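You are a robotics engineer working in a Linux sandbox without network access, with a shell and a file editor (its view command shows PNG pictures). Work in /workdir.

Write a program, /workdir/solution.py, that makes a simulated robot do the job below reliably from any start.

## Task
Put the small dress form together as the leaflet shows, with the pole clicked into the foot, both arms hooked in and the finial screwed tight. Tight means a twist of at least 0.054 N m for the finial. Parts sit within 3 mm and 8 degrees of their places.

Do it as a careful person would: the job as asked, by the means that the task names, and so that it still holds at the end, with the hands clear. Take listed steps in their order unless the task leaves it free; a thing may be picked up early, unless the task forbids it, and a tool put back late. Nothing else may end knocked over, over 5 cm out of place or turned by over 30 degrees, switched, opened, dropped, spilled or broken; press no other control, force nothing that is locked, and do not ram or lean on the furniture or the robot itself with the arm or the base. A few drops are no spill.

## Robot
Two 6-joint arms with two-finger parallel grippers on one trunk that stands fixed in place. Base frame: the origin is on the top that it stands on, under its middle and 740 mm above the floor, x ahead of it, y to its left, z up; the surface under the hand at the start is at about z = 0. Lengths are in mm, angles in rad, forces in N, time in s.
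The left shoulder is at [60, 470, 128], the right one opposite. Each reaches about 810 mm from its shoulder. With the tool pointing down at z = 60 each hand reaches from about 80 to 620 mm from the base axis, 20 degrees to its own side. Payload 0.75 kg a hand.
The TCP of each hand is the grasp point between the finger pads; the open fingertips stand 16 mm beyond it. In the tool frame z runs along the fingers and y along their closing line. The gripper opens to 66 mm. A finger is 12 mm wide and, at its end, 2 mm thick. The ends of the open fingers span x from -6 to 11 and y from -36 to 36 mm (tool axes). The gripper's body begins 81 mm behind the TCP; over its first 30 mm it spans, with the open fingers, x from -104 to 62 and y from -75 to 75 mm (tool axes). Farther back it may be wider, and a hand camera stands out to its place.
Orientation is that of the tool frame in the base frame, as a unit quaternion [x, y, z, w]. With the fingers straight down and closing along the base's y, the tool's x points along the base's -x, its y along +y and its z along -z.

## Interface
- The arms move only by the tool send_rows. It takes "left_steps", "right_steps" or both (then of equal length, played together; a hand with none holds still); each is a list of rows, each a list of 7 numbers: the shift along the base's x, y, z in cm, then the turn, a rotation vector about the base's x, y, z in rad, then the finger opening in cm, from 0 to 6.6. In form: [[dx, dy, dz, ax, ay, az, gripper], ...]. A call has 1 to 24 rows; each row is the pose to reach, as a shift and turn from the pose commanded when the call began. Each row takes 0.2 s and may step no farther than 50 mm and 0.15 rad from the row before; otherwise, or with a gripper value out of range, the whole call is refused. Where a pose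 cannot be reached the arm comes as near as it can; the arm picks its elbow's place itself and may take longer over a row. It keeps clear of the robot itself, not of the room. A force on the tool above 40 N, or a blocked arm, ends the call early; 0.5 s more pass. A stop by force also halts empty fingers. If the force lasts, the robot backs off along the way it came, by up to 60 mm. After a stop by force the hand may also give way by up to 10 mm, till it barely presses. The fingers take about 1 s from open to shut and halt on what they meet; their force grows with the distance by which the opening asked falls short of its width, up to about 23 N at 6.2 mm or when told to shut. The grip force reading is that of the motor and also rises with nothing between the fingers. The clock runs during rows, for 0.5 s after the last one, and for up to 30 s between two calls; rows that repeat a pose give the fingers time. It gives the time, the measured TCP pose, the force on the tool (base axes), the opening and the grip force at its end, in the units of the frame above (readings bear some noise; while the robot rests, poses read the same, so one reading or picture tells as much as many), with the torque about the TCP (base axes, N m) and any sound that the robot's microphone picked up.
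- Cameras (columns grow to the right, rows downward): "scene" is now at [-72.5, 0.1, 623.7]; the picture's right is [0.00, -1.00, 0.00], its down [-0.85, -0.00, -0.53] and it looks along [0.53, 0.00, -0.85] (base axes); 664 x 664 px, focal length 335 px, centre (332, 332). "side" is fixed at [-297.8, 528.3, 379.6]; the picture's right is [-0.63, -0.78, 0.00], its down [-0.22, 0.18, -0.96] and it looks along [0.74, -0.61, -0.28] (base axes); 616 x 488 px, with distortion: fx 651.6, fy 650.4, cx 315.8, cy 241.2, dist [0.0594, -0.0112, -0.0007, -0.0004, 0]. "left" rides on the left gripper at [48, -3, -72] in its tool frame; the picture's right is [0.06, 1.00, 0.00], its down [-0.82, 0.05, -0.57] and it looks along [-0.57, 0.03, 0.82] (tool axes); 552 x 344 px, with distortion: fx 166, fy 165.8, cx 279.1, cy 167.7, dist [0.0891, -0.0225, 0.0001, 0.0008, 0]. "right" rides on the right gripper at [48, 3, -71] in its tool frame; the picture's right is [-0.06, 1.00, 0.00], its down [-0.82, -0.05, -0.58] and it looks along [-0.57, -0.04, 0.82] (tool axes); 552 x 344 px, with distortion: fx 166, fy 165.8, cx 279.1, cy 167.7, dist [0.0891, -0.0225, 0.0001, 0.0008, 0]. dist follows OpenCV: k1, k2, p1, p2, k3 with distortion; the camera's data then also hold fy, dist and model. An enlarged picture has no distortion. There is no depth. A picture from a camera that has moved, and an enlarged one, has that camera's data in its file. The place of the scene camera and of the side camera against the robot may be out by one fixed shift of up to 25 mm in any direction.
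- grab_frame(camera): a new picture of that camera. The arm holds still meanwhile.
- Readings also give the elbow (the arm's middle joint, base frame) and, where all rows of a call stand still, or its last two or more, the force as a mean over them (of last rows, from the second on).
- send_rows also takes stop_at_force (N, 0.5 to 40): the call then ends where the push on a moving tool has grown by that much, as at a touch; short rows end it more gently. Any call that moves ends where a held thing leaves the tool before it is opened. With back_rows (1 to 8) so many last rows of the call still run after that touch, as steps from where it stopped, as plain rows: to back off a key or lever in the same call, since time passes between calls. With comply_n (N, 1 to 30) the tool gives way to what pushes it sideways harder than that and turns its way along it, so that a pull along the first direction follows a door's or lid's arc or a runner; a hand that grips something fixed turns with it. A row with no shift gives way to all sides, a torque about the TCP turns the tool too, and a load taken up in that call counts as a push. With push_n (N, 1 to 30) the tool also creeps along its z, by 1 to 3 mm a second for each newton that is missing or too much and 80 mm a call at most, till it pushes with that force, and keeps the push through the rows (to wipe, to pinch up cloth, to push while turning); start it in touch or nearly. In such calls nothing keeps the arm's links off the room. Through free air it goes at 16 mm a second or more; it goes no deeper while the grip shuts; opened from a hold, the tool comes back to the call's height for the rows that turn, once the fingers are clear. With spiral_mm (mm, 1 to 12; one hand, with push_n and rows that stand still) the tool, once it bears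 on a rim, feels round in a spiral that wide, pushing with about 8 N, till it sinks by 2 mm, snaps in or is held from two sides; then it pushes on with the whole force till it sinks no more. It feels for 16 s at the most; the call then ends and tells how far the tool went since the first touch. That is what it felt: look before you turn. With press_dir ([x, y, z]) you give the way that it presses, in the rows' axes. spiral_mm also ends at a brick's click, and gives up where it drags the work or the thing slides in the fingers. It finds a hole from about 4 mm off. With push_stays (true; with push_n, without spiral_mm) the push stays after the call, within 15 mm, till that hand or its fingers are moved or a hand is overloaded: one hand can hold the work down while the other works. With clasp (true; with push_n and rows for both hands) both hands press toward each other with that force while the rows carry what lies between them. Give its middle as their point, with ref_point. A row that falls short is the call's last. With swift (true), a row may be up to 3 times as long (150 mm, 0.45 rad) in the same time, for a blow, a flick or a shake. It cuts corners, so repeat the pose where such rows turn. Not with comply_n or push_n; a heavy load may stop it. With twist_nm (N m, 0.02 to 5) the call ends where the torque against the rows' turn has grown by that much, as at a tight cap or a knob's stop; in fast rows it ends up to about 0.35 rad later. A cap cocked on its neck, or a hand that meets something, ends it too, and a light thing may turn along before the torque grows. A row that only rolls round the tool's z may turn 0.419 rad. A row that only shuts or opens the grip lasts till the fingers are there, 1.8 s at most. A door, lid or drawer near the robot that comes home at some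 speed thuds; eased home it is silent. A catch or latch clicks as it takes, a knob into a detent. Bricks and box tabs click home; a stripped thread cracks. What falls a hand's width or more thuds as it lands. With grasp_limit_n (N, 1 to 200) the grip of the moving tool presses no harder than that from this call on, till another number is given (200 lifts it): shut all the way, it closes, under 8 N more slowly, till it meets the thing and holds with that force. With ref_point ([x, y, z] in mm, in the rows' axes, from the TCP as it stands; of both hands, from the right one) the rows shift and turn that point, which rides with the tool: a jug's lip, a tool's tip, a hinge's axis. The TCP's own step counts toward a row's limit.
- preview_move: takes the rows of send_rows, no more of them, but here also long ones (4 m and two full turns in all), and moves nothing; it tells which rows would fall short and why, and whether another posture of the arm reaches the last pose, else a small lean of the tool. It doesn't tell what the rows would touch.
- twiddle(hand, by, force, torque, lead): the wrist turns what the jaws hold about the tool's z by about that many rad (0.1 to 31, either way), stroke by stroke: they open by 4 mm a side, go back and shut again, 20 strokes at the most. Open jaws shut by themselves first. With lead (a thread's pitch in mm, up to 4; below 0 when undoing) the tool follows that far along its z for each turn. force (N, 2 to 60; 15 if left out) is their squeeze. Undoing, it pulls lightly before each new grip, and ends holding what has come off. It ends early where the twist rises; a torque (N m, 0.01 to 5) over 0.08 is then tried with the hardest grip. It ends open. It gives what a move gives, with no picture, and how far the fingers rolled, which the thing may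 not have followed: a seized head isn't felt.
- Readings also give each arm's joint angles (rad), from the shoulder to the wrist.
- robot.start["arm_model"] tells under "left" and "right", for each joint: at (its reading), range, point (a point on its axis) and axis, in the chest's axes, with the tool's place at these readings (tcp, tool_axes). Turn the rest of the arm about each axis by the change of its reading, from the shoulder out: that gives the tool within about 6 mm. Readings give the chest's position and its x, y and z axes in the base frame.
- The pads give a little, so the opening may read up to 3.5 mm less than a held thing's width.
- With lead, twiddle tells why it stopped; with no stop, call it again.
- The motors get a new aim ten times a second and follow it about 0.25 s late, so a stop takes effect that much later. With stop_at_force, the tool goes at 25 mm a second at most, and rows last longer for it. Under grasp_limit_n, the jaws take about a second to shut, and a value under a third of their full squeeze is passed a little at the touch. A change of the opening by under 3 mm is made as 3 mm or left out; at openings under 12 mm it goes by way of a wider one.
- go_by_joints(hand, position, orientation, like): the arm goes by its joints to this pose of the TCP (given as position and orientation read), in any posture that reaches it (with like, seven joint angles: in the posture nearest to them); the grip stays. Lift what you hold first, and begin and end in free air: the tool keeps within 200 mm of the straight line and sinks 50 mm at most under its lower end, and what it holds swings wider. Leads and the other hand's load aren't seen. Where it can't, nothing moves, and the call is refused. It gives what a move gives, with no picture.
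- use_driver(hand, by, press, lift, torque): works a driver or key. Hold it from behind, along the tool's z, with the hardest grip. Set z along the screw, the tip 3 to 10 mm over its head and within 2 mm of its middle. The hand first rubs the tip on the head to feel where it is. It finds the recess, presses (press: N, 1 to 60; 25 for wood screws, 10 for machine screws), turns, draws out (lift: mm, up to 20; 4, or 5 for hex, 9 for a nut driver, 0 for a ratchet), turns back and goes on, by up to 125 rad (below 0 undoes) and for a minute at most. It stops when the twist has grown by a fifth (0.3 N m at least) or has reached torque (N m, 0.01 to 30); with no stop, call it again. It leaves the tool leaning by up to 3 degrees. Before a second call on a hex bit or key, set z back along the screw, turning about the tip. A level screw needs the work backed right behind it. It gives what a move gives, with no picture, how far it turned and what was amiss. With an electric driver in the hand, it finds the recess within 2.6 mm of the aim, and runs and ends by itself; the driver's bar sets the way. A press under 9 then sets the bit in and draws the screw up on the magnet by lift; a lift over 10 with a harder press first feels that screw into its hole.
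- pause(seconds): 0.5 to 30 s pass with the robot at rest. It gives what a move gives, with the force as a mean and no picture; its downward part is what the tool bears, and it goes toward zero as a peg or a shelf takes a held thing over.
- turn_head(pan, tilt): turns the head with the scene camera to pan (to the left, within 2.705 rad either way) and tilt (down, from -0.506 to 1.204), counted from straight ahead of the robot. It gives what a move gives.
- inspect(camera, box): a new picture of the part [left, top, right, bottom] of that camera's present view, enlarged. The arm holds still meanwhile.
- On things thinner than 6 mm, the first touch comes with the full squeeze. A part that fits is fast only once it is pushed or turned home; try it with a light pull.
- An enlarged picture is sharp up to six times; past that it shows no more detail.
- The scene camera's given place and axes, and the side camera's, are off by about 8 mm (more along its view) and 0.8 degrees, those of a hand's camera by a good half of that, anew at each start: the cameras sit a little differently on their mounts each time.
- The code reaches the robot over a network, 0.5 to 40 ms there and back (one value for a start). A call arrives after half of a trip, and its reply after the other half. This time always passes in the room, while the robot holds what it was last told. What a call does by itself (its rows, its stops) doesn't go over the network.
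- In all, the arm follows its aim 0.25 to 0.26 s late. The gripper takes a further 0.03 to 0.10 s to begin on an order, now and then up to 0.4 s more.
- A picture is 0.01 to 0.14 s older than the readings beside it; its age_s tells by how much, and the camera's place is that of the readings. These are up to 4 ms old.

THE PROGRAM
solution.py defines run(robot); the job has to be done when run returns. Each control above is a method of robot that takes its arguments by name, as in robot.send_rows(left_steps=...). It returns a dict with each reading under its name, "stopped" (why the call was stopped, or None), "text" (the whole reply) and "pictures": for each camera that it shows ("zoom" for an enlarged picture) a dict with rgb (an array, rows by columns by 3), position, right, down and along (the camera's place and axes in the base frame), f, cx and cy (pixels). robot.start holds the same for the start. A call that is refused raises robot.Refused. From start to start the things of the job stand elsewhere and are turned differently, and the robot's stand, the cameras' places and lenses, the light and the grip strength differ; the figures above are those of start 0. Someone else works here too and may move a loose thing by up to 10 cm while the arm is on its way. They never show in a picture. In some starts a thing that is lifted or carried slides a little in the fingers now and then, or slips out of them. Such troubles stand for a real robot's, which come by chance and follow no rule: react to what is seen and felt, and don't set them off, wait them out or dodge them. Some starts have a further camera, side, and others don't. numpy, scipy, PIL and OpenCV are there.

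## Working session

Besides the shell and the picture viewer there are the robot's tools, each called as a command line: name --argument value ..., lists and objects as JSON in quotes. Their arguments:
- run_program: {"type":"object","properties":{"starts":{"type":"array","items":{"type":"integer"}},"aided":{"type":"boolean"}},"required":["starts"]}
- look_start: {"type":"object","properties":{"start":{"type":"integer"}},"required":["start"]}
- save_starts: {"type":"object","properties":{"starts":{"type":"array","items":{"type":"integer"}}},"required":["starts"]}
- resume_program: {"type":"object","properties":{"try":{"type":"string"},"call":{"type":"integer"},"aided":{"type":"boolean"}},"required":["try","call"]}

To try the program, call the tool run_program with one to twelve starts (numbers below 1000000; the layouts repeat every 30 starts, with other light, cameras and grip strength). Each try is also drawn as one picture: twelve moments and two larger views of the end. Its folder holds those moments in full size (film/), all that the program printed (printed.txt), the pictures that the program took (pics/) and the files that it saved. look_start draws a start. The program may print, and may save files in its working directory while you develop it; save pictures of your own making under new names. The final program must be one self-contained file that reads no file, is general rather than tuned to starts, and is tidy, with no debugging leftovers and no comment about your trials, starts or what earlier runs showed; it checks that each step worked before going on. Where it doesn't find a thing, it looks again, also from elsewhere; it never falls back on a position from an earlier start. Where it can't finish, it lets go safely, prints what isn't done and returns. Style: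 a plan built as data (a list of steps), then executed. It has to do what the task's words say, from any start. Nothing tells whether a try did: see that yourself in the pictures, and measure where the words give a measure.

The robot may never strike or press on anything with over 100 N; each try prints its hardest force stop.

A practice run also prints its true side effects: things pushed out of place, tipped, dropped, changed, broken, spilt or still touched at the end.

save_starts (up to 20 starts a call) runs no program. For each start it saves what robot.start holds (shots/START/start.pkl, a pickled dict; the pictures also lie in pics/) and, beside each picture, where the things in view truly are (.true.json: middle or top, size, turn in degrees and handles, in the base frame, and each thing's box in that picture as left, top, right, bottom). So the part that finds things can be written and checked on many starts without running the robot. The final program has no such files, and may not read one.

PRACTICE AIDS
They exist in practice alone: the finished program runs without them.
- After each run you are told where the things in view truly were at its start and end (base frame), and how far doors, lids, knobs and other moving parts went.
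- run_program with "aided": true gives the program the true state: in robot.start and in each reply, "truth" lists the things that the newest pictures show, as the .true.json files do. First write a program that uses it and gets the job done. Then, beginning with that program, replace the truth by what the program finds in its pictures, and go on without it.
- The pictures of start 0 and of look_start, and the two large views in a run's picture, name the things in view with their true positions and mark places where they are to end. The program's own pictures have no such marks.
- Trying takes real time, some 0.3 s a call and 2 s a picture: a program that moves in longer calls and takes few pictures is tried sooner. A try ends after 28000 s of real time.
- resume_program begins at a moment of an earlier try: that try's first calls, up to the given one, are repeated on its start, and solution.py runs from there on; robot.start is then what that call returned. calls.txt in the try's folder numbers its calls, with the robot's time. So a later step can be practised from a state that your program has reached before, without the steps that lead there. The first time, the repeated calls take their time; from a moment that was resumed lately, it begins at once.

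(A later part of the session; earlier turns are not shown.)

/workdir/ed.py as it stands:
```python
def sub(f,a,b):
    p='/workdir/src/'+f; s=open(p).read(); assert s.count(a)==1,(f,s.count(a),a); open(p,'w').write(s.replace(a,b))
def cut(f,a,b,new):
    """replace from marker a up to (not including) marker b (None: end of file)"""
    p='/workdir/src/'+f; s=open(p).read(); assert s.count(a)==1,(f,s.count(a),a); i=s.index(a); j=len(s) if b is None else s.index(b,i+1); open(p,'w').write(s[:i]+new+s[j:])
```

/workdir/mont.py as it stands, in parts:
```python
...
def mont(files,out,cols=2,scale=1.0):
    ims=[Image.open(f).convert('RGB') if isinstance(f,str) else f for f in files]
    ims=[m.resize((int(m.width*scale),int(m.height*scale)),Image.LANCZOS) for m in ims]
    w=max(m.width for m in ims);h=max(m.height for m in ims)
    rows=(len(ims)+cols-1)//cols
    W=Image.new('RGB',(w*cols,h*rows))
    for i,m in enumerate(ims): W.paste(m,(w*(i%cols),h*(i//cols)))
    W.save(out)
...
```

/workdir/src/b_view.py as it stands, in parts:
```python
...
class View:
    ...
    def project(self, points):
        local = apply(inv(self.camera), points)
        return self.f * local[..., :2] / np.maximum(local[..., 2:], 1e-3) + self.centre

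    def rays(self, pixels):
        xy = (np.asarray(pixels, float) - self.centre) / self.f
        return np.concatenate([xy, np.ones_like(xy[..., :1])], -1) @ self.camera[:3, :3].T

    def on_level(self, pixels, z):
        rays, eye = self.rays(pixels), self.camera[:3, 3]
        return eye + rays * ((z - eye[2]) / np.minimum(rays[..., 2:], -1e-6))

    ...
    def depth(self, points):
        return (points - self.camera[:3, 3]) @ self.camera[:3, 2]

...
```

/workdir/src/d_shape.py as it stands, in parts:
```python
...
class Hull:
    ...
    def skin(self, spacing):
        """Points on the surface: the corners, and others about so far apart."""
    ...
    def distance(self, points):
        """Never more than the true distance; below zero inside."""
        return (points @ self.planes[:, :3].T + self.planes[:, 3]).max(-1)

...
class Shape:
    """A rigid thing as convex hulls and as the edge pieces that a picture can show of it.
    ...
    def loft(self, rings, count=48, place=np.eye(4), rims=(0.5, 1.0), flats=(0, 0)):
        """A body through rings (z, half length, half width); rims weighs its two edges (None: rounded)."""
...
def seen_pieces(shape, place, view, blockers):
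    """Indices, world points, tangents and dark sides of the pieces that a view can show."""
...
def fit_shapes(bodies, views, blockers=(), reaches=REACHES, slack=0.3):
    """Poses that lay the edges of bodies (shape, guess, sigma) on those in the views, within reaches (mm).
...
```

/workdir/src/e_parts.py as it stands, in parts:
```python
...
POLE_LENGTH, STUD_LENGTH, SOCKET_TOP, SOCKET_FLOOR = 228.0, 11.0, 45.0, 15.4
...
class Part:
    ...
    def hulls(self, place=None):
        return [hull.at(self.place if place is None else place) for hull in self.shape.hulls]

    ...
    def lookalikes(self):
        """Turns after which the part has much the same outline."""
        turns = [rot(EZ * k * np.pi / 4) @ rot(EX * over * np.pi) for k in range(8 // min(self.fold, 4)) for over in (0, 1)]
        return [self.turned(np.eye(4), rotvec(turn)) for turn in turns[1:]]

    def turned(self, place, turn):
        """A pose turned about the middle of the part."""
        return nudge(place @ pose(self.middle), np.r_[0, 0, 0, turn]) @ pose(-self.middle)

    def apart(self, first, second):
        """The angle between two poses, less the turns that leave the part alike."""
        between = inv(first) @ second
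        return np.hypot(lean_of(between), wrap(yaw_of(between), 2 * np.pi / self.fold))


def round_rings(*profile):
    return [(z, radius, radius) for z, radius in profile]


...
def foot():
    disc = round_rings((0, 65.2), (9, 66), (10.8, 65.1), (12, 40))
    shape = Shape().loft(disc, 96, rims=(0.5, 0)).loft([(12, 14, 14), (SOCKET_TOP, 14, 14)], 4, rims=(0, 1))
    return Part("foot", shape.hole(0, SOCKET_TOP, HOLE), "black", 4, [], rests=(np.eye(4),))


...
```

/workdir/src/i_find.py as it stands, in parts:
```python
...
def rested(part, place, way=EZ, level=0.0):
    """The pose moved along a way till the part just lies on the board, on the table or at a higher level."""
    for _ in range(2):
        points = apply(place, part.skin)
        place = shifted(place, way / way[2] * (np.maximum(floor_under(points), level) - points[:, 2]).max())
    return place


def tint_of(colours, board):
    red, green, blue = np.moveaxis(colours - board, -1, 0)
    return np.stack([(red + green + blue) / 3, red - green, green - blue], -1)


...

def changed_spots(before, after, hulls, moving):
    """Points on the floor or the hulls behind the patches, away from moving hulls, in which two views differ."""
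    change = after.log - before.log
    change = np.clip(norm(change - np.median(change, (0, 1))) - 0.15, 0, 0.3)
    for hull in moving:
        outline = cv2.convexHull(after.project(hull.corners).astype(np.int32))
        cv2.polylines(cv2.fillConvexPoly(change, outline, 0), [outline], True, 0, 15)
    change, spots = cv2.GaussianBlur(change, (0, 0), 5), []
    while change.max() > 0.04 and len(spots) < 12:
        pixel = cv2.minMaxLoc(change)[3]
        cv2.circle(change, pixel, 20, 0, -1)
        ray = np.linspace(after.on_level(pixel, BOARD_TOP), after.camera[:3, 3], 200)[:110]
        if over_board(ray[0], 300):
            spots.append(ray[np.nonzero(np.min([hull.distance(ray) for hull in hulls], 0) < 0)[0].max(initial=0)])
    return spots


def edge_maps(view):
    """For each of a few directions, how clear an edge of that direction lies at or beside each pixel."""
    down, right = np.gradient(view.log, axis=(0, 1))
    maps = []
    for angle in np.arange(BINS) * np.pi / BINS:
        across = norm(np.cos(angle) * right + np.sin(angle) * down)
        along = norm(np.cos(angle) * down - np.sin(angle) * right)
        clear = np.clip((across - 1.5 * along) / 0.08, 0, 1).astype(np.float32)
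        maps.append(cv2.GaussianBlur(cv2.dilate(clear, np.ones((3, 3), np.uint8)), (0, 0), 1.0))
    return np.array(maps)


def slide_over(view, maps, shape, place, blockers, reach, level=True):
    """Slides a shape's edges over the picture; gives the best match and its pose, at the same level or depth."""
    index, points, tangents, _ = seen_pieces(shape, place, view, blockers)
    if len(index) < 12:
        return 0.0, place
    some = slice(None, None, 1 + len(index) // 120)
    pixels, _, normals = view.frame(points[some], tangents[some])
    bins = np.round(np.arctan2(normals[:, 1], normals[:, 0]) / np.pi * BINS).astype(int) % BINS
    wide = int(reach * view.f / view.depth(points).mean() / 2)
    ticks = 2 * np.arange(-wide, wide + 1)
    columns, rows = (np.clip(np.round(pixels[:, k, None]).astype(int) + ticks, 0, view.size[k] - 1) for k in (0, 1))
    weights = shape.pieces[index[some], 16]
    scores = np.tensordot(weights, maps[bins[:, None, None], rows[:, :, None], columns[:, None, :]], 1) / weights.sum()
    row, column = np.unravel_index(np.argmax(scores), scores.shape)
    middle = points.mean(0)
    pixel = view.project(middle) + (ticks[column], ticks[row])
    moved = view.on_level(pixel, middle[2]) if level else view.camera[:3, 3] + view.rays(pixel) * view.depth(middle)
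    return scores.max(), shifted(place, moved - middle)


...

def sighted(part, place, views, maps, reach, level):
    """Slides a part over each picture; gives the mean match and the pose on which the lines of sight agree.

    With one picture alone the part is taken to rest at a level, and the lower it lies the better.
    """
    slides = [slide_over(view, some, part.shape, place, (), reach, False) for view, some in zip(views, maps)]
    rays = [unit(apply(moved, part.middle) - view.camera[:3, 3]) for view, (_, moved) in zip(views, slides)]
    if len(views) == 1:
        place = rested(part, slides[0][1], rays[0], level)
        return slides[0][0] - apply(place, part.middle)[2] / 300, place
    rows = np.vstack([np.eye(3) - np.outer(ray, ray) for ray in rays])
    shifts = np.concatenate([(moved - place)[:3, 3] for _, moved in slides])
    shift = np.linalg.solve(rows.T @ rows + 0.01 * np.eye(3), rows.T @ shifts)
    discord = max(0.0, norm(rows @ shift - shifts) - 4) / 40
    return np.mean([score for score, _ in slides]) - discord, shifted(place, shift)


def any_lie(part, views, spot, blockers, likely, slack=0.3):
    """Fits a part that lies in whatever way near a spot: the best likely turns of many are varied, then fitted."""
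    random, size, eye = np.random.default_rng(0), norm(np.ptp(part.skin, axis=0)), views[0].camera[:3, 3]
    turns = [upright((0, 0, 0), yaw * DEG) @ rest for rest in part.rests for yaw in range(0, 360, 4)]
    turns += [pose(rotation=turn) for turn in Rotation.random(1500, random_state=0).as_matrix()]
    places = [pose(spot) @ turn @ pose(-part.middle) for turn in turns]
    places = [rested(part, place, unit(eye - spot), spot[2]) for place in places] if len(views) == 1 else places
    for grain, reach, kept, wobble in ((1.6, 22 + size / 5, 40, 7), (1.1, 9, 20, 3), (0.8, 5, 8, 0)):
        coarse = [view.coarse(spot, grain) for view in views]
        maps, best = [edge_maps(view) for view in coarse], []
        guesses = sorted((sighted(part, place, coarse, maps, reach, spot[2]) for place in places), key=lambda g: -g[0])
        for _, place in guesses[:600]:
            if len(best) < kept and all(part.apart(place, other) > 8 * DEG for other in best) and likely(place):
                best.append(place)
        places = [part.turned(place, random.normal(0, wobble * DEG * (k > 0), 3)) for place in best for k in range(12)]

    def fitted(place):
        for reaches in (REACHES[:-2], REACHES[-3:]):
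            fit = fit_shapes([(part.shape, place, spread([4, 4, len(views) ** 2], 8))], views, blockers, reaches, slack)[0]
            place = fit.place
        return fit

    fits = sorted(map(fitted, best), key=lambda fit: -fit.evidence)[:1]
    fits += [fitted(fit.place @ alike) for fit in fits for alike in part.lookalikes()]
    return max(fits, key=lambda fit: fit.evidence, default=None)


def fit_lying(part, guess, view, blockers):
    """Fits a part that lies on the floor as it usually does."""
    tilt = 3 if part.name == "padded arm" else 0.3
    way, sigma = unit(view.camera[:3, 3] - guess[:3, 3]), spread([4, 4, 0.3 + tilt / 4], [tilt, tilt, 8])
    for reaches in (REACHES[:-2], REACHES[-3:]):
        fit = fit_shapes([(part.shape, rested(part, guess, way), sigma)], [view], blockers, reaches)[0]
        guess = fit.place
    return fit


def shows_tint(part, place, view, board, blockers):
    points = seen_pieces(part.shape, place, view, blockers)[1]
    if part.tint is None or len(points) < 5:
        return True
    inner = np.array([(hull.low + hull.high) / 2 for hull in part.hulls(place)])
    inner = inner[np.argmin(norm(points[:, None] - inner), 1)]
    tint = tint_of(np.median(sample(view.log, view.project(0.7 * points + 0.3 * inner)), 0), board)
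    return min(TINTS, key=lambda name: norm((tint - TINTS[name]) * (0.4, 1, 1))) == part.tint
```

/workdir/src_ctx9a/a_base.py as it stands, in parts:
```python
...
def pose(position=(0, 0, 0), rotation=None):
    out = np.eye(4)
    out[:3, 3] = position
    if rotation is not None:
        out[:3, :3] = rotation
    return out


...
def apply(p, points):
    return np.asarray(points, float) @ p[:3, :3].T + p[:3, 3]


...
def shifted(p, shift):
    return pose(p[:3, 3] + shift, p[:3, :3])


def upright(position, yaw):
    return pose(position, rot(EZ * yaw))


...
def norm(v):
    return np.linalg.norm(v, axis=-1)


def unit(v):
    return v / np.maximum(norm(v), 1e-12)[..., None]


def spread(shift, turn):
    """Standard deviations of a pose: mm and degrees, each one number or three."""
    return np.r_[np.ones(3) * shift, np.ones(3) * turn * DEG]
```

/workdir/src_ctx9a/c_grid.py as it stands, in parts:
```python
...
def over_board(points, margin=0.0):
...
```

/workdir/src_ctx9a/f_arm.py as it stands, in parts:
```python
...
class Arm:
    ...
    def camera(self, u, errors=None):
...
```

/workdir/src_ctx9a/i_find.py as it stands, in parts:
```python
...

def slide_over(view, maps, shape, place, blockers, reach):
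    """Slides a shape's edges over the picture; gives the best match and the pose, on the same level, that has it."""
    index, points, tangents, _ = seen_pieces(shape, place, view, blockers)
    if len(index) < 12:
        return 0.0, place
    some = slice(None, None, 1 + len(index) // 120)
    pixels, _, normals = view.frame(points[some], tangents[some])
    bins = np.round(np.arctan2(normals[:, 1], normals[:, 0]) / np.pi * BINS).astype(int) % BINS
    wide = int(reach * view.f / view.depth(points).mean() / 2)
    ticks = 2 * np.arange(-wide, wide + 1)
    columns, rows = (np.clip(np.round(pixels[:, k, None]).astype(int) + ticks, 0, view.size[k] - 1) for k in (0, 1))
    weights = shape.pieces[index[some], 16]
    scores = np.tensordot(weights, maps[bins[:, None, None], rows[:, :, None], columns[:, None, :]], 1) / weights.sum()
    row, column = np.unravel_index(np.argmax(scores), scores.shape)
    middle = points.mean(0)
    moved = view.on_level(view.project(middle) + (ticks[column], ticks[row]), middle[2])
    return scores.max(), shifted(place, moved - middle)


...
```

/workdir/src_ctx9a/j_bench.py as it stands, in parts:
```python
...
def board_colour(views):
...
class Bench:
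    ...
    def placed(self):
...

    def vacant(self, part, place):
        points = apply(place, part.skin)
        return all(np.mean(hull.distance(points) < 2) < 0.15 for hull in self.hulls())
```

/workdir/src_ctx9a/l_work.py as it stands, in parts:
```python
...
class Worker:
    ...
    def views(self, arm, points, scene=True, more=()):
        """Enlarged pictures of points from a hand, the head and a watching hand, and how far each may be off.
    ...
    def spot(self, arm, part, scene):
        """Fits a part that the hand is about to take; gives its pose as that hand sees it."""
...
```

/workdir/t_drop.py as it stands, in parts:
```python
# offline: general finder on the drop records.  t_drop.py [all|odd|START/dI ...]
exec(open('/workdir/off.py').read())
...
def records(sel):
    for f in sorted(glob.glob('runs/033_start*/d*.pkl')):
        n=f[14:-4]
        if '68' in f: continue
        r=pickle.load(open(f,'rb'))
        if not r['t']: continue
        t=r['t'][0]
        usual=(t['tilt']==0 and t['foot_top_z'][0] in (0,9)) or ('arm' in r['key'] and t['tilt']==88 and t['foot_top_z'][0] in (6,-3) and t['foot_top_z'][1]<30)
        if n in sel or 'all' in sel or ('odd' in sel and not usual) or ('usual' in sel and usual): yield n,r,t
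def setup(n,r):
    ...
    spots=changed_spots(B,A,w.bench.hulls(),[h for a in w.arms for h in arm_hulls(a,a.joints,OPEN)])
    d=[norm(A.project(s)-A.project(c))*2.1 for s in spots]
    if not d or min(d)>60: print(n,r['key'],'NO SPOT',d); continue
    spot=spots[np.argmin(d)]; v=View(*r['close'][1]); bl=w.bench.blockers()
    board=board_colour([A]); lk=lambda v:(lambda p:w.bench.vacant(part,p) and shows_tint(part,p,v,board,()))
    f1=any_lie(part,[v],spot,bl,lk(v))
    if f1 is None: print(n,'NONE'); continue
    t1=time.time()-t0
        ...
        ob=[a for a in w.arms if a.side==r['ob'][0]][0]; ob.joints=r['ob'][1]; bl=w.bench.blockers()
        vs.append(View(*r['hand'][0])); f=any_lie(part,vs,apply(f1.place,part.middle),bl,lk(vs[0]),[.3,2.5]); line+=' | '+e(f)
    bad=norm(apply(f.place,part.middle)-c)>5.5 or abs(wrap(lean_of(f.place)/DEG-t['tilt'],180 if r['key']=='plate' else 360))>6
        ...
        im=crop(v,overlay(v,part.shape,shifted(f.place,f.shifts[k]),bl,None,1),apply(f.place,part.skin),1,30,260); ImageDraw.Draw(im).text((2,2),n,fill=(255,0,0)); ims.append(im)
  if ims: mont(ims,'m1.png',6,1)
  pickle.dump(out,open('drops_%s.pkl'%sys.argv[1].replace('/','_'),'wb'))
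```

View /workdir/m1.png

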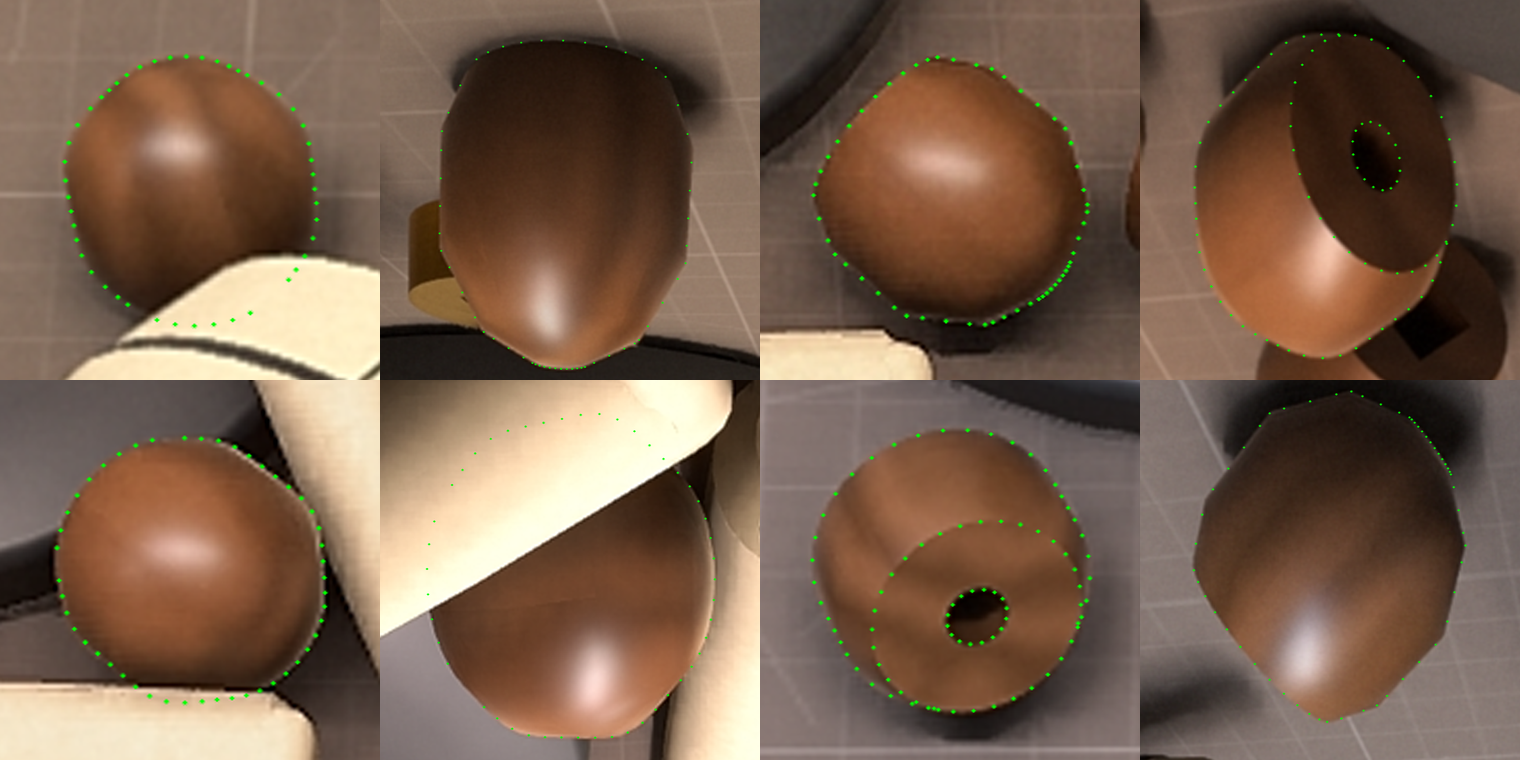

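```bash
cd /workdir; python3 - <<'E'
from ed import *
sub('e_parts.py','''disc = round_rings((0, 65.2), (9, 66), (10.8, 65.1), (12, 40))
    shape = Shape().loft(disc, 96, rims=(0.5, 0)).loft([(12, 14, 14), (SOCKET_TOP, 14, 14)], 4, rims=(0, 1))''',
'''disc = round_rings((0, 65.2), (9, 66), (10.8, 65.1), (15, 48))
    shape = Shape().loft(disc, 96, rims=(0.5, 0)).loft([(15, 14, 14), (SOCKET_TOP, 14, 14)], 4, rims=(0, 1))''')
sub('i_find.py','''        if over_board(ray[0], 300):
            spots.append(ray[np.nonzero(np.min([hull.distance(ray) for hull in hulls], 0) < 0)[0].max(initial=0)])
''','''        if over_board(ray[0], 300):
            touch = np.nonzero(np.min([hull.distance(ray) for hull in hulls], 0) < 15)[0].max(initial=0)
            spots += list(ray[np.linspace(0, max(touch - 8, 0), 1 + touch // 22).astype(int)])
''')
sub('i_find.py','''    change, spots = cv2.GaussianBlur(change, (0, 0), 5), []
    while change.max() > 0.04 and len(spots) < 12:''','''    change, spots = cv2.GaussianBlur(change, (0, 0), 7), []
    while change.max() > 0.025 and len(spots) < 12:''')
sub('i_find.py','''    for grain, reach, kept, wobble in ((1.6, 22 + size / 5, 40, 7), (1.1, 9, 20, 3), (0.8, 5, 8, 0)):
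        coarse = [view.coarse(spot, grain) for view in views]''','''    for grain, reach, kept, wobble in ((1.6, 22 + size / 5, 50, 7), (1.1, 9, 30, 3), (0.8, 5, 16, 0)):
        coarse = [view.coarse(spot, grain * min(1, size / 80)) for view in views]''')
sub('i_find.py','> 8 * DEG for other in best)','> 12 / size for other in best)')
sub('i_find.py','apply(place, part.middle)[2] / 300, place','apply(place, part.middle)[2] * np.ptp(part.skin) / 70000, place')
sub('j_bench.py','''    def vacant(self, part, place):
        points = apply(place, part.skin)
        return all(np.mean(hull.distance(points) < 2) < 0.15 for hull in self.hulls())
''','''    def vacant(self, part, place):
        points = apply(place, part.skin)
        return all(np.mean(hull.distance(points) < 2) < 0.15 for hull in self.hulls())
''')
s=open('t_drop.py').read()
s=s.replace("w.bench.vacant(part,p) and shows","np.mean(np.min([h.distance(apply(p,part.skin[::5])) for h in HH],0)<1)<.5 and shows")
s=s.replace("""    f1=any_lie(part,[v],spot,bl,lk(v))
    if f1 is None""","""    HH=[h for h in w.bench.hulls() if h.distance(c)<200]
    f1=max(filter(None,[any_lie(part,[v],s,bl,lk(v)) for s,k in zip(spots,d) if k<min(d)+1]),key=lambda f:f.evidence,default=None)
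    if f1 is None""")
s=s.replace("or 'all' in sel or","or 'all' in sel or ('odd1' in sel and not usual and n<'65') or ('odd2' in sel and not usual and n>='65') or")
s=s.replace("mont(ims,'m1.png',6,1)","mont(ims,'m_%s.png'%sys.argv[1][:4].replace('/',''),6,1)")
open('t_drop.py','w').write(s)
E
export OMP_NUM_THREADS=1 OPENBLAS_NUM_THREADS=1; (timeout 570 python3 t_drop.py odd1 > o1.txt) & timeout 570 python3 t_drop.py odd2 >o2.txt; wait; cat o1.txt o2.txt
```

```text
60/d2  hip        tilt   0 spots 12 off 11 z   9 | 0.65 n134 d 36.3 tilt 173 | 0.95 n446 d  2.4 tilt   0 3 7s 
60/d7  second arm tilt  77 spots 7 off 22 z   9 | 0.92 n178 d 56.0 tilt  87 | 0.86 n271 d 56.8 tilt  88 7 14s BAD
60/d8  neck       tilt   0 spots 2 off  6 z   9 | 0.53 n 20 d 95.7 tilt 104 | 0.85 n 21 d 99.3 tilt  97 2 5s BAD
61/d6  first arm  tilt  25 spots 6 off  6 z   9 | 0.68 n 91 d 42.7 tilt  44 | 0.37 n 93 d 52.3 tilt  37 4 10s BAD
62/d7  second arm tilt  92 spots 6 off 17 z   9 | 0.92 n173 d  3.6 tilt  91 | 0.65 n225 d  1.9 tilt  92 4 10s 
62/d8  neck       tilt   0 spots 4 off  4 z   9 | 0.47 n 16 d 21.0 tilt  77 | 0.99 n204 d  2.4 tilt   0 2 6s 
64/d0  pole       tilt  79 spots 11 off 21 z   9 | 0.74 n152 d  1.8 tilt  78 | 0.70 n195 d 13.5 tilt  79 3 9s BAD
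65/d8 NONE
67/d7  second arm tilt 101 spots 8 off 17 z   9 | 0.88 n168 d  2.3 tilt 101 | 0.68 n189 d  9.5 tilt 101 4 10s BAD
69/d2  hip        tilt   0 spots 12 off 18 z   9 | 0.55 n142 d 58.9 tilt   4 | 0.94 n415 d  1.1 tilt   0 8 13s 
71/d6  first arm  tilt  96 spots 7 off 11 z   9 | 0.67 n128 d  8.1 tilt 106 | 0.64 n188 d 18.3 tilt  95 4 10s BAD
```

```bash
cd /workdir; python3 - <<'E'
from ed import *
sub('i_find.py','''            spots += list(ray[np.linspace(0, max(touch - 8, 0), 1 + touch // 22).astype(int)])
''','''            spots += [ray[0]] + [ray[touch - 10]] * (touch > 22)
''')
sub('i_find.py','''def edge_maps(view):
    """For each of a few directions, how clear an edge of that direction lies at or beside each pixel."""
    down, right = np.gradient(view.log, axis=(0, 1))
    maps = []
''','''def edge_maps(view, known=()):
    """For each of a few directions, how clear an edge of that direction lies at or beside each pixel.

    The edges of known parts do not count.
    """
    down, right = np.gradient(view.log, axis=(0, 1))
    maps, fresh = [], np.ones(view.size[::-1], np.float32)
    for part in known:
        _, points, tangents, _ = seen_pieces(part.shape, part.place, view, ())
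        ends = np.stack([view.project(points + way * tangents) for way in (-1.5, 1.5)], 1)
        cv2.polylines(fresh, list(np.round(ends).astype(np.int32)), False, 0.2, 3)
''')
sub('i_find.py','''/ 0.08, 0, 1).astype(np.float32)
''','''/ 0.08, 0, 1).astype(np.float32) * fresh
''')
sub('i_find.py','''def tint_of(''','''def emerged(part, place, eye, hulls):
    """The pose moved toward an eye till the part is clear of some hulls."""
    steps = np.arange(0, 60, 3)[:, None] * unit(eye - place[:3, 3])
    points = apply(place, part.skin[::1 + len(part.skin) // 100]) + steps[:, None]
    sunk = sum((np.mean(hull.distance(points) < -2, 1) for hull in hulls), np.zeros(len(steps)))
    return shifted(place, steps[np.argmin(np.maximum(sunk, 0.03))])


def tint_of(''')
sub('i_find.py','''def shows_tint(part, place, view, board, blockers):
    points = seen_pieces(part.shape, place, view, blockers)[1]''','''def shows_tint(part, place, view, board, blockers=()):
    points = seen_pieces(part.shape, place, view, blockers)[1]''')
cut('i_find.py','def any_lie','def fit_lying','')
sub('j_bench.py','''    def vacant(self''','''    def any_lie(self, part, views, spot, slack=0.3):
        """Fits a part that lies in whatever way near a spot: the best of many turns are varied, then fitted."""
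        random, size, eye = np.random.default_rng(0), norm(np.ptp(part.skin, axis=0)), views[0].camera[:3, 3]
        known, blockers = [other for other in self.placed() if other is not part], self.blockers(part)
        near = [hull for hull in self.hulls([part]) if hull.distance(spot) < size + 40]
        turns = [upright((0, 0, 0), yaw * DEG) @ rest for rest in part.rests for yaw in range(0, 360, 4)]
        turns += [pose(rotation=turn) for turn in Rotation.random(1500, random_state=0).as_matrix()]
        places = [pose(spot) @ turn @ pose(-part.middle) for turn in turns]
        places = [rested(part, place, unit(eye - spot), spot[2]) for place in places] if len(views) == 1 else places
        for grain, reach, kept, wobble in ((1.6, 22 + size / 5, 50, 7), (1.1, 9, 30, 3), (0.8, 5, 16, 0)):
            coarse = [view.coarse(spot, grain * min(1, size / 80)) for view in views]
            maps, best = [edge_maps(view, known) for view in coarse], []
            guesses = [sighted(part, place, coarse, maps, reach, spot[2]) for place in places]
            for _, place in sorted(guesses, key=lambda guess: -guess[0])[:600]:
                if (len(best) < kept and all(part.apart(place, other) > 12 / size for other in best)
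                        and shows_tint(part, place, views[0], self.board)):
                    best.append(emerged(part, place, eye, near))
            wobbles = random.normal(0, wobble * DEG, (12, 3)) * (np.arange(12) > 0)[:, None]
            places = [part.turned(place, turn) for place in best for turn in wobbles]

        def fitted(place):
            for reaches in (REACHES[:-2], REACHES[-3:]):
                body = (part.shape, place, spread([4, 4, len(views) ** 2], 8))
                fit = fit_shapes([body], views, blockers, reaches, slack)[0]
                place = fit.place
            return fit

        fits = sorted(map(fitted, best), key=lambda fit: -fit.evidence)[:1]
        fits += [fitted(fit.place @ alike) for fit in fits for alike in part.lookalikes()]
        return max(fits, key=lambda fit: fit.evidence, default=None)

    def vacant(self''')
sub('i_find.py','''def sighted(part, place, views, maps, reach, level):
    """Slides a part over each picture; gives the mean match and the pose on which the lines of sight agree.

    With one picture alone the part is taken to rest at a level, and the lower it lies the better.
    """''','''def sighted(part, place, views, maps, reach, level):
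    """Slides a part over each picture; gives the mean match and the pose on which the lines of sight agree.

    With one picture alone the part is taken to rest at a level, and the lower it lies the likelier.
    """''')
s=open('t_drop.py').read()
s=s.replace("any_lie(part,[v],s,bl,lk(v))","w.bench.any_lie(part,[v],s)").replace("any_lie(part,vs,apply(f1.place,part.middle),bl,lk(vs[0]),[.3,2.5])","w.bench.any_lie(part,vs,apply(f1.place,part.middle),[.3,2.5])")
s=s.replace("board=board_colour([A]);","w.bench.board=board_colour([A]);")
s=s.replace("if k<min(d)+1]","if k<max(45,min(d)+1)]")
open('t_drop.py','w').write(s)
E
export OMP_NUM_THREADS=1 OPENBLAS_NUM_THREADS=1; (timeout 570 python3 t_drop.py odd1 > o1.txt) & timeout 570 python3 t_drop.py odd2 >o2.txt; wait; cat o1.txt o2.txt; python3 mont.py m1.png 1 1 m_odd1.png m_odd2.png
```

```text
Traceback (most recent call last):
  File "/workdir/t_drop.py", line 20, in <module>
    spots=changed_spots(B,A,w.bench.hulls(),[h for a in w.arms for h in arm_hulls(a,a.joints,OPEN)])
  File "/workdir/src/i_find.py", line 83, in changed_spots
    spots += [ray[0]] + [ray[touch - 10]] * (touch > 22)
                        ~~~~~~~~~~~~~~~~~~^~~~~~~~~~~~~~
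TypeError: can't multiply sequence by non-int of type 'numpy.bool'
Traceback (most recent call last):
  File "/workdir/t_drop.py", line 20, in <module>
    spots=changed_spots(B,A,w.bench.hulls(),[h for a in w.arms for h in arm_hulls(a,a.joints,OPEN)])
  File "/workdir/src/i_find.py", line 83, in changed_spots
    spots += [ray[0]] + [ray[touch - 10]] * (touch > 22)
                        ~~~~~~~~~~~~~~~~~~^~~~~~~~~~~~~~
TypeError: can't multiply sequence by non-int of type 'numpy.bool'
```

```bash
cd /workdir; python3 - <<'E'
from ed import *
sub('i_find.py','''            spots += [ray[0]] + [ray[touch - 10]] * (touch > 22)
''','''            spots += [ray[0], ray[touch - 10]] if touch > 22 else [ray[0]]
''')
E
export OMP_NUM_THREADS=1 OPENBLAS_NUM_THREADS=1; (timeout 570 python3 t_drop.py odd1 > o1.txt) & timeout 570 python3 t_drop.py odd2 >o2.txt; wait; cat o1.txt o2.txt; python3 mont.py m1.png 1 1 m_odd1.png m_odd2.png
```

```text
60/d7  second arm tilt  77 spots 7 off 22 z   9 | 0.92 n178 d 56.0 tilt  87 | 0.86 n271 d 56.8 tilt  88 10 17s BAD
60/d8  neck       tilt   0 spots 2 off  6 z   9 | 0.49 n 30 d 94.7 tilt 123 | 0.38 n 36 d 76.7 tilt 105 2 6s BAD
61/d6  first arm  tilt  25 spots 6 off  6 z   9 | 0.69 n110 d 39.3 tilt 139 | 0.42 n 76 d 49.5 tilt  48 18 23s BAD
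62/d4  chest      tilt  75 spots 11 off  8 z   9 | 0.99 n173 d 18.0 tilt  74 | 0.68 n163 d  6.5 tilt  71 10 14s BAD
62/d7  second arm tilt  92 spots 6 off 17 z   9 | 0.93 n172 d  3.1 tilt  92 | 0.64 n224 d  1.9 tilt  92 7 13s 
63/d2  hip        tilt 179 spots 12 off  4 z   9 | 0.96 n227 d  1.4 tilt 179 | 0.43 n165 d 35.3 tilt 165 16 20s BAD
64/d0  pole       tilt  79 spots 10 off 21 z   9 | 0.76 n155 d  9.5 tilt  78 | 0.43 n127 d 26.6 tilt  83 7 12s BAD
65/d8 NONE
67/d7  second arm tilt 101 spots 8 off 17 z   9 | 0.88 n168 d  2.3 tilt 101 | 0.56 n147 d 30.0 tilt  97 7 13s BAD
69/d2  hip        tilt   0 spots 12 off 18 z   9 | 0.53 n105 d 73.5 tilt 136 | 0.26 n104 d115.6 tilt  96 16 20s BAD
69/d3  waist      tilt   0 spots 12 off 14 z   9 | 0.59 n 90 d164.1 tilt 135 | 0.57 n 90 d159.2 tilt 135 14 17s BAD
71/d6  first arm  tilt  96 spots 7 off 11 z   9 | 0.85 n144 d  1.0 tilt  90 | 0.63 n175 d 26.8 tilt 103 11 18s BAD
```

View /workdir/m1.png

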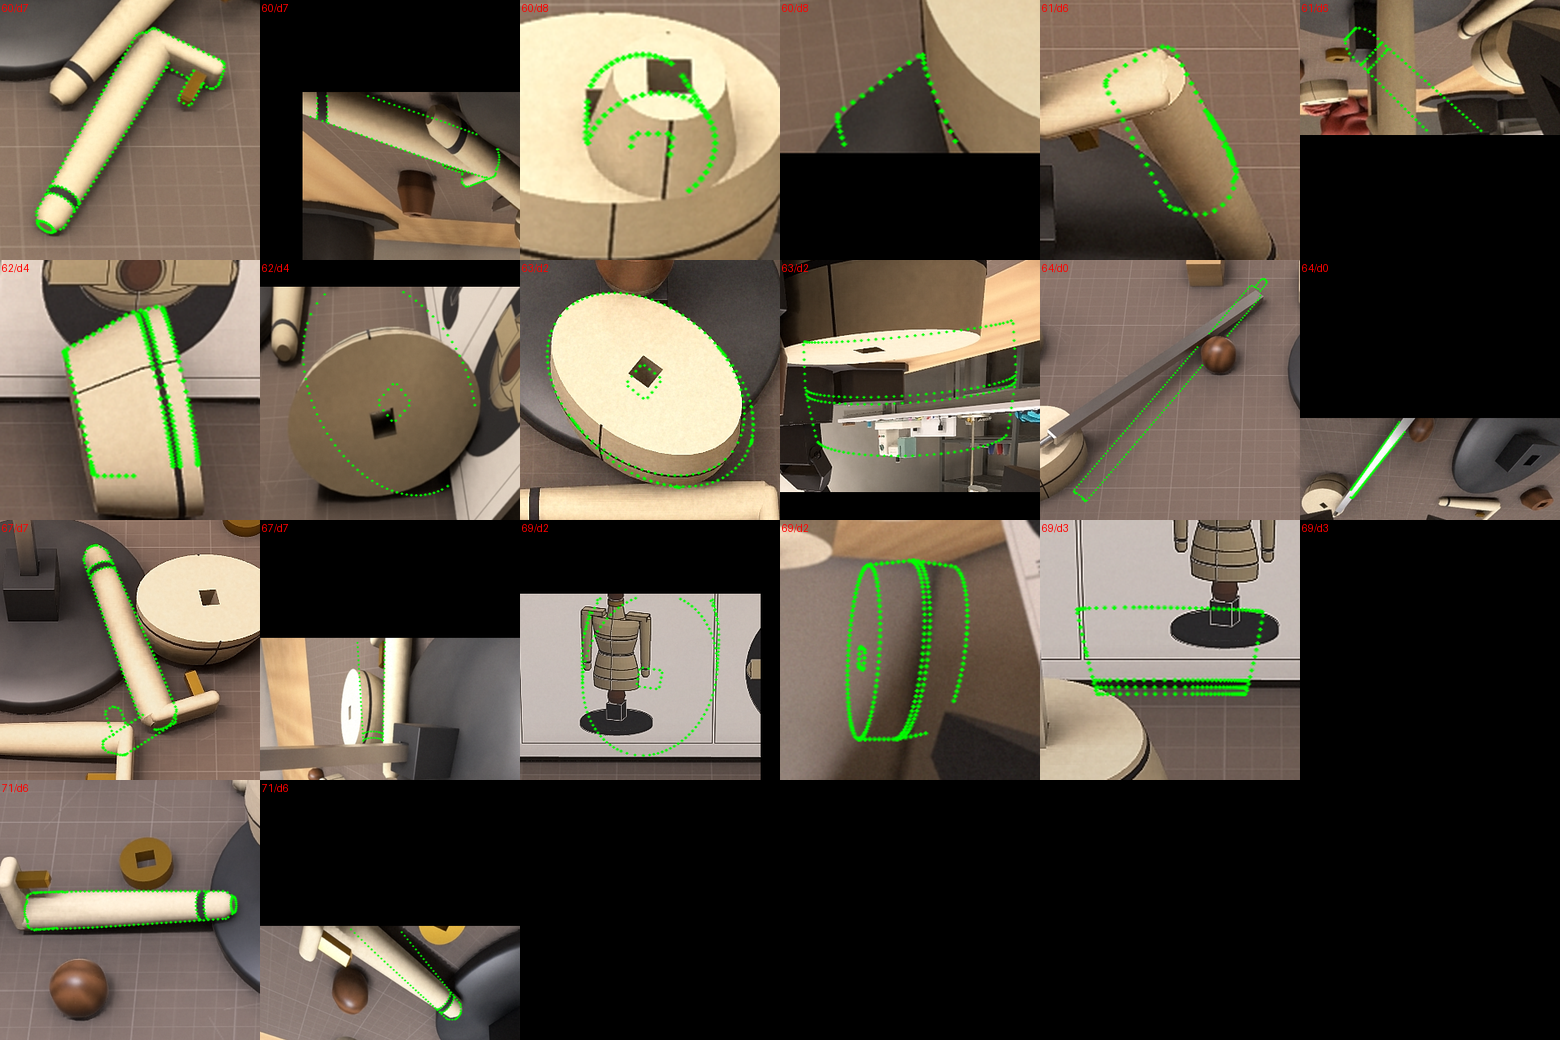

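```bash
cd /workdir; python3 - <<'E'
from ed import *
cut('i_find.py','def emerged','def tint_of','')
cut('i_find.py','def changed_spots','def edge_maps','''def changed_spots(before, after, hulls, moving):
    """Points on the floor or on top of hulls where two views of one camera differ, away from moving hulls."""
    change = after.log - before.log
    change = np.clip(norm(change - np.median(change, (0, 1))) - 0.15, 0, 0.3)
    for hull in moving:
        outline = cv2.convexHull(after.project(hull.corners).astype(np.int32))
        cv2.polylines(cv2.fillConvexPoly(change, outline, 0), [outline], True, 0, 15)
    change, spots = cv2.GaussianBlur(change, (0, 0), 7), []
    for _ in range(10):
        _, most, _, pixel = cv2.minMaxLoc(change)
        cv2.circle(change, pixel, 20, 0, -1)
        if most > 0.025 and over_board(after.on_level(pixel, BOARD_TOP), 300):
            tops = {h.high[2] for h in hulls if h.distance(after.on_level(pixel, h.high[2] + 15) - 15 * EZ) < 20}
            spots += [after.on_level(pixel, level + 15) - 15 * EZ for level in [0, *sorted(tops)]]
    return spots


''')
cut('i_find.py','def sighted','def fit_lying','''def any_lies(part, view, spot, known):
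    """The best matches of a part that rests in whatever way at the level of a spot, lower ones preferred."""
    random, size, eye = np.random.default_rng(0), norm(np.ptp(part.skin, axis=0)), view.camera[:3, 3]
    turns = [upright((0, 0, 0), yaw * DEG) @ rest for rest in part.rests for yaw in range(0, 360, 4)]
    turns += [pose(rotation=turn) for turn in Rotation.random(1500, random_state=0).as_matrix()]
    places = [pose(spot + 15 * EZ) @ turn @ pose(-part.middle) for turn in turns]
    for grain, reach, kept, wobble in ((1.6, 22 + size / 5, 50, 7), (1.1, 9, 30, 3), (0.8, 5, 16, 0)):
        coarse = view.coarse(spot, grain * min(1, size / 80))
        maps, best = edge_maps(coarse, known), []
        places = [rested(part, place, unit(eye - apply(place, part.middle)), spot[2]) for place in places]
        guesses = [slide_over(coarse, maps, part.shape, place, (), reach) for place in places]
        for _, place in sorted(guesses, key=lambda guess: apply(guess[1], part.middle)[2] * size / 7e4 - guess[0]):
            if len(best) < kept and all(part.apart(place, other) > 12 / size for other in best):
                best.append(place)
        wobbles = random.normal(0, wobble * DEG, (12, 3)) * (np.arange(12) > 0)[:, None]
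        places = [part.turned(place, turn) for place in best for turn in wobbles]
    return best


def fit_loosely(part, guess, views, blockers, slack=0.3):
    """Fits a part that may lie in any way; one view alone tells little of its height."""
    for reaches in (REACHES[:-2], REACHES[-3:]):
        fit = fit_shapes([(part.shape, guess, spread([4, 4, len(views) ** 2], 8))], views, blockers, reaches, slack)[0]
        guess = fit.place
    return fit


def fit_in_depth(part, guesses, views, blockers):
    """The best fit in two views among guesses, each moved along the first one's line of sight to suit the second."""
    coarse = views[1].coarse(apply(guesses[0], part.middle), 0.8)
    maps, fits = edge_maps(coarse), []
    for guess in guesses:
        way = unit(views[0].camera[:3, 3] - apply(guess, part.middle))
        places = [shifted(guess, step * way) for step in sorted(range(-40, 41, 4), key=abs)]
        scores = [slide_over(coarse, maps, part.shape, place, blockers, 2.5)[0] for place in places]
        best = np.argmax(scores - 0.008 * np.arange(len(scores)))
        fits.append(fit_loosely(part, places[best], views, blockers, (0.3, 2.5)))
    return max(fits, key=lambda fit: fit.evidence)


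''')
sub('i_find.py','''def slide_over(view, maps, shape, place, blockers, reach, level=True):
    """Slides a shape's edges over the picture; gives the best match and its pose, at the same level or depth."""''','''def slide_over(view, maps, shape, place, blockers, reach):
    """Slides a shape's edges over the picture; gives the best match and the pose, on the same level, that has it."""''')
sub('i_find.py','''    pixel = view.project(middle) + (ticks[column], ticks[row])
    moved = view.on_level(pixel, middle[2]) if level else view.camera[:3, 3] + view.rays(pixel) * view.depth(middle)
''','''    moved = view.on_level(view.project(middle) + (ticks[column], ticks[row]), middle[2])
''')
cut('j_bench.py','    def any_lie','    def vacant','''    def lies(self, part, view, spot):
        """Fits, the best first, of a part that lies in whatever way near a spot."""
        blockers = self.blockers(part)
        guesses = any_lies(part, view, spot, [other for other in self.placed() if other is not part])
        return sorted((fit_loosely(part, guess, [view], blockers) for guess in guesses), key=lambda fit: -fit.evidence)

''')
s=open('t_drop.py').read()
a=s.index("    HH=[h"); b=s.index("    if f1 is None")
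s=s[:a]+"""    FF=max([w.bench.lies(part,v,s) for s,k in zip(spots,d) if k<max(45,min(d)+1)],key=lambda F:F[0].evidence); f1=FF[0]
"""+s[b:]
s=s.replace("w.bench.any_lie(part,vs,apply(f1.place,part.middle),[.3,2.5])","fit_in_depth(part,[g.place for g in FF[:10]]+[f1.place@a for a in part.lookalikes()],vs,bl)")
s=s.replace("d=[norm(A.project(s)-A.project(c))*2.1","d=[norm(A.project(s+15*EZ)-A.project(c))*2.1")
open('t_drop.py','w').write(s)
E
export OMP_NUM_THREADS=1 OPENBLAS_NUM_THREADS=1; rm m_odd*; (timeout 570 python3 t_drop.py odd1 > o1.txt) & timeout 570 python3 t_drop.py odd2 >o2.txt; wait; cat o1.txt o2.txt; python3 mont.py m1.png 1 1 m_odd*.png
```

```text
60/d7  second arm tilt  77 spots 17 off 22 z   0 | 0.92 n178 d 56.0 tilt  87 | 0.86 n271 d 56.8 tilt  88 11 13s BAD
60/d8  neck       tilt   0 spots 6 off  6 z   0 | 0.60 n 48 d 39.1 tilt  46 | 0.43 n 99 d 11.2 tilt   0 6 7s BAD
62/d4  chest      tilt  75 spots 21 off  8 z   0 | 0.97 n163 d  5.9 tilt  72 | 0.67 n193 d  3.1 tilt  73 8 10s 
65/d8  neck       tilt   0 spots 7 off  3 z   0 | 0.58 n 50 d 30.7 tilt   3 | 0.97 n184 d  0.8 tilt   0 6 7s 
69/d2  hip        tilt   0 spots 28 off 18 z   0 | 0.58 n117 d 77.6 tilt 135 | 0.37 n138 d 85.2 tilt 135 27 28s BAD
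69/d3  waist      tilt   0 spots 26 off 14 z   0 | 0.58 n 88 d157.6 tilt 135 | 0.54 n 81 d154.7 tilt 135 22 23s BAD
71/d10 finial     tilt 123 spots 4 off  6 z   0 | 0.92 n 49 d  3.5 tilt  91 | 0.73 n 64 d  4.4 tilt  11 2 3s BAD
```

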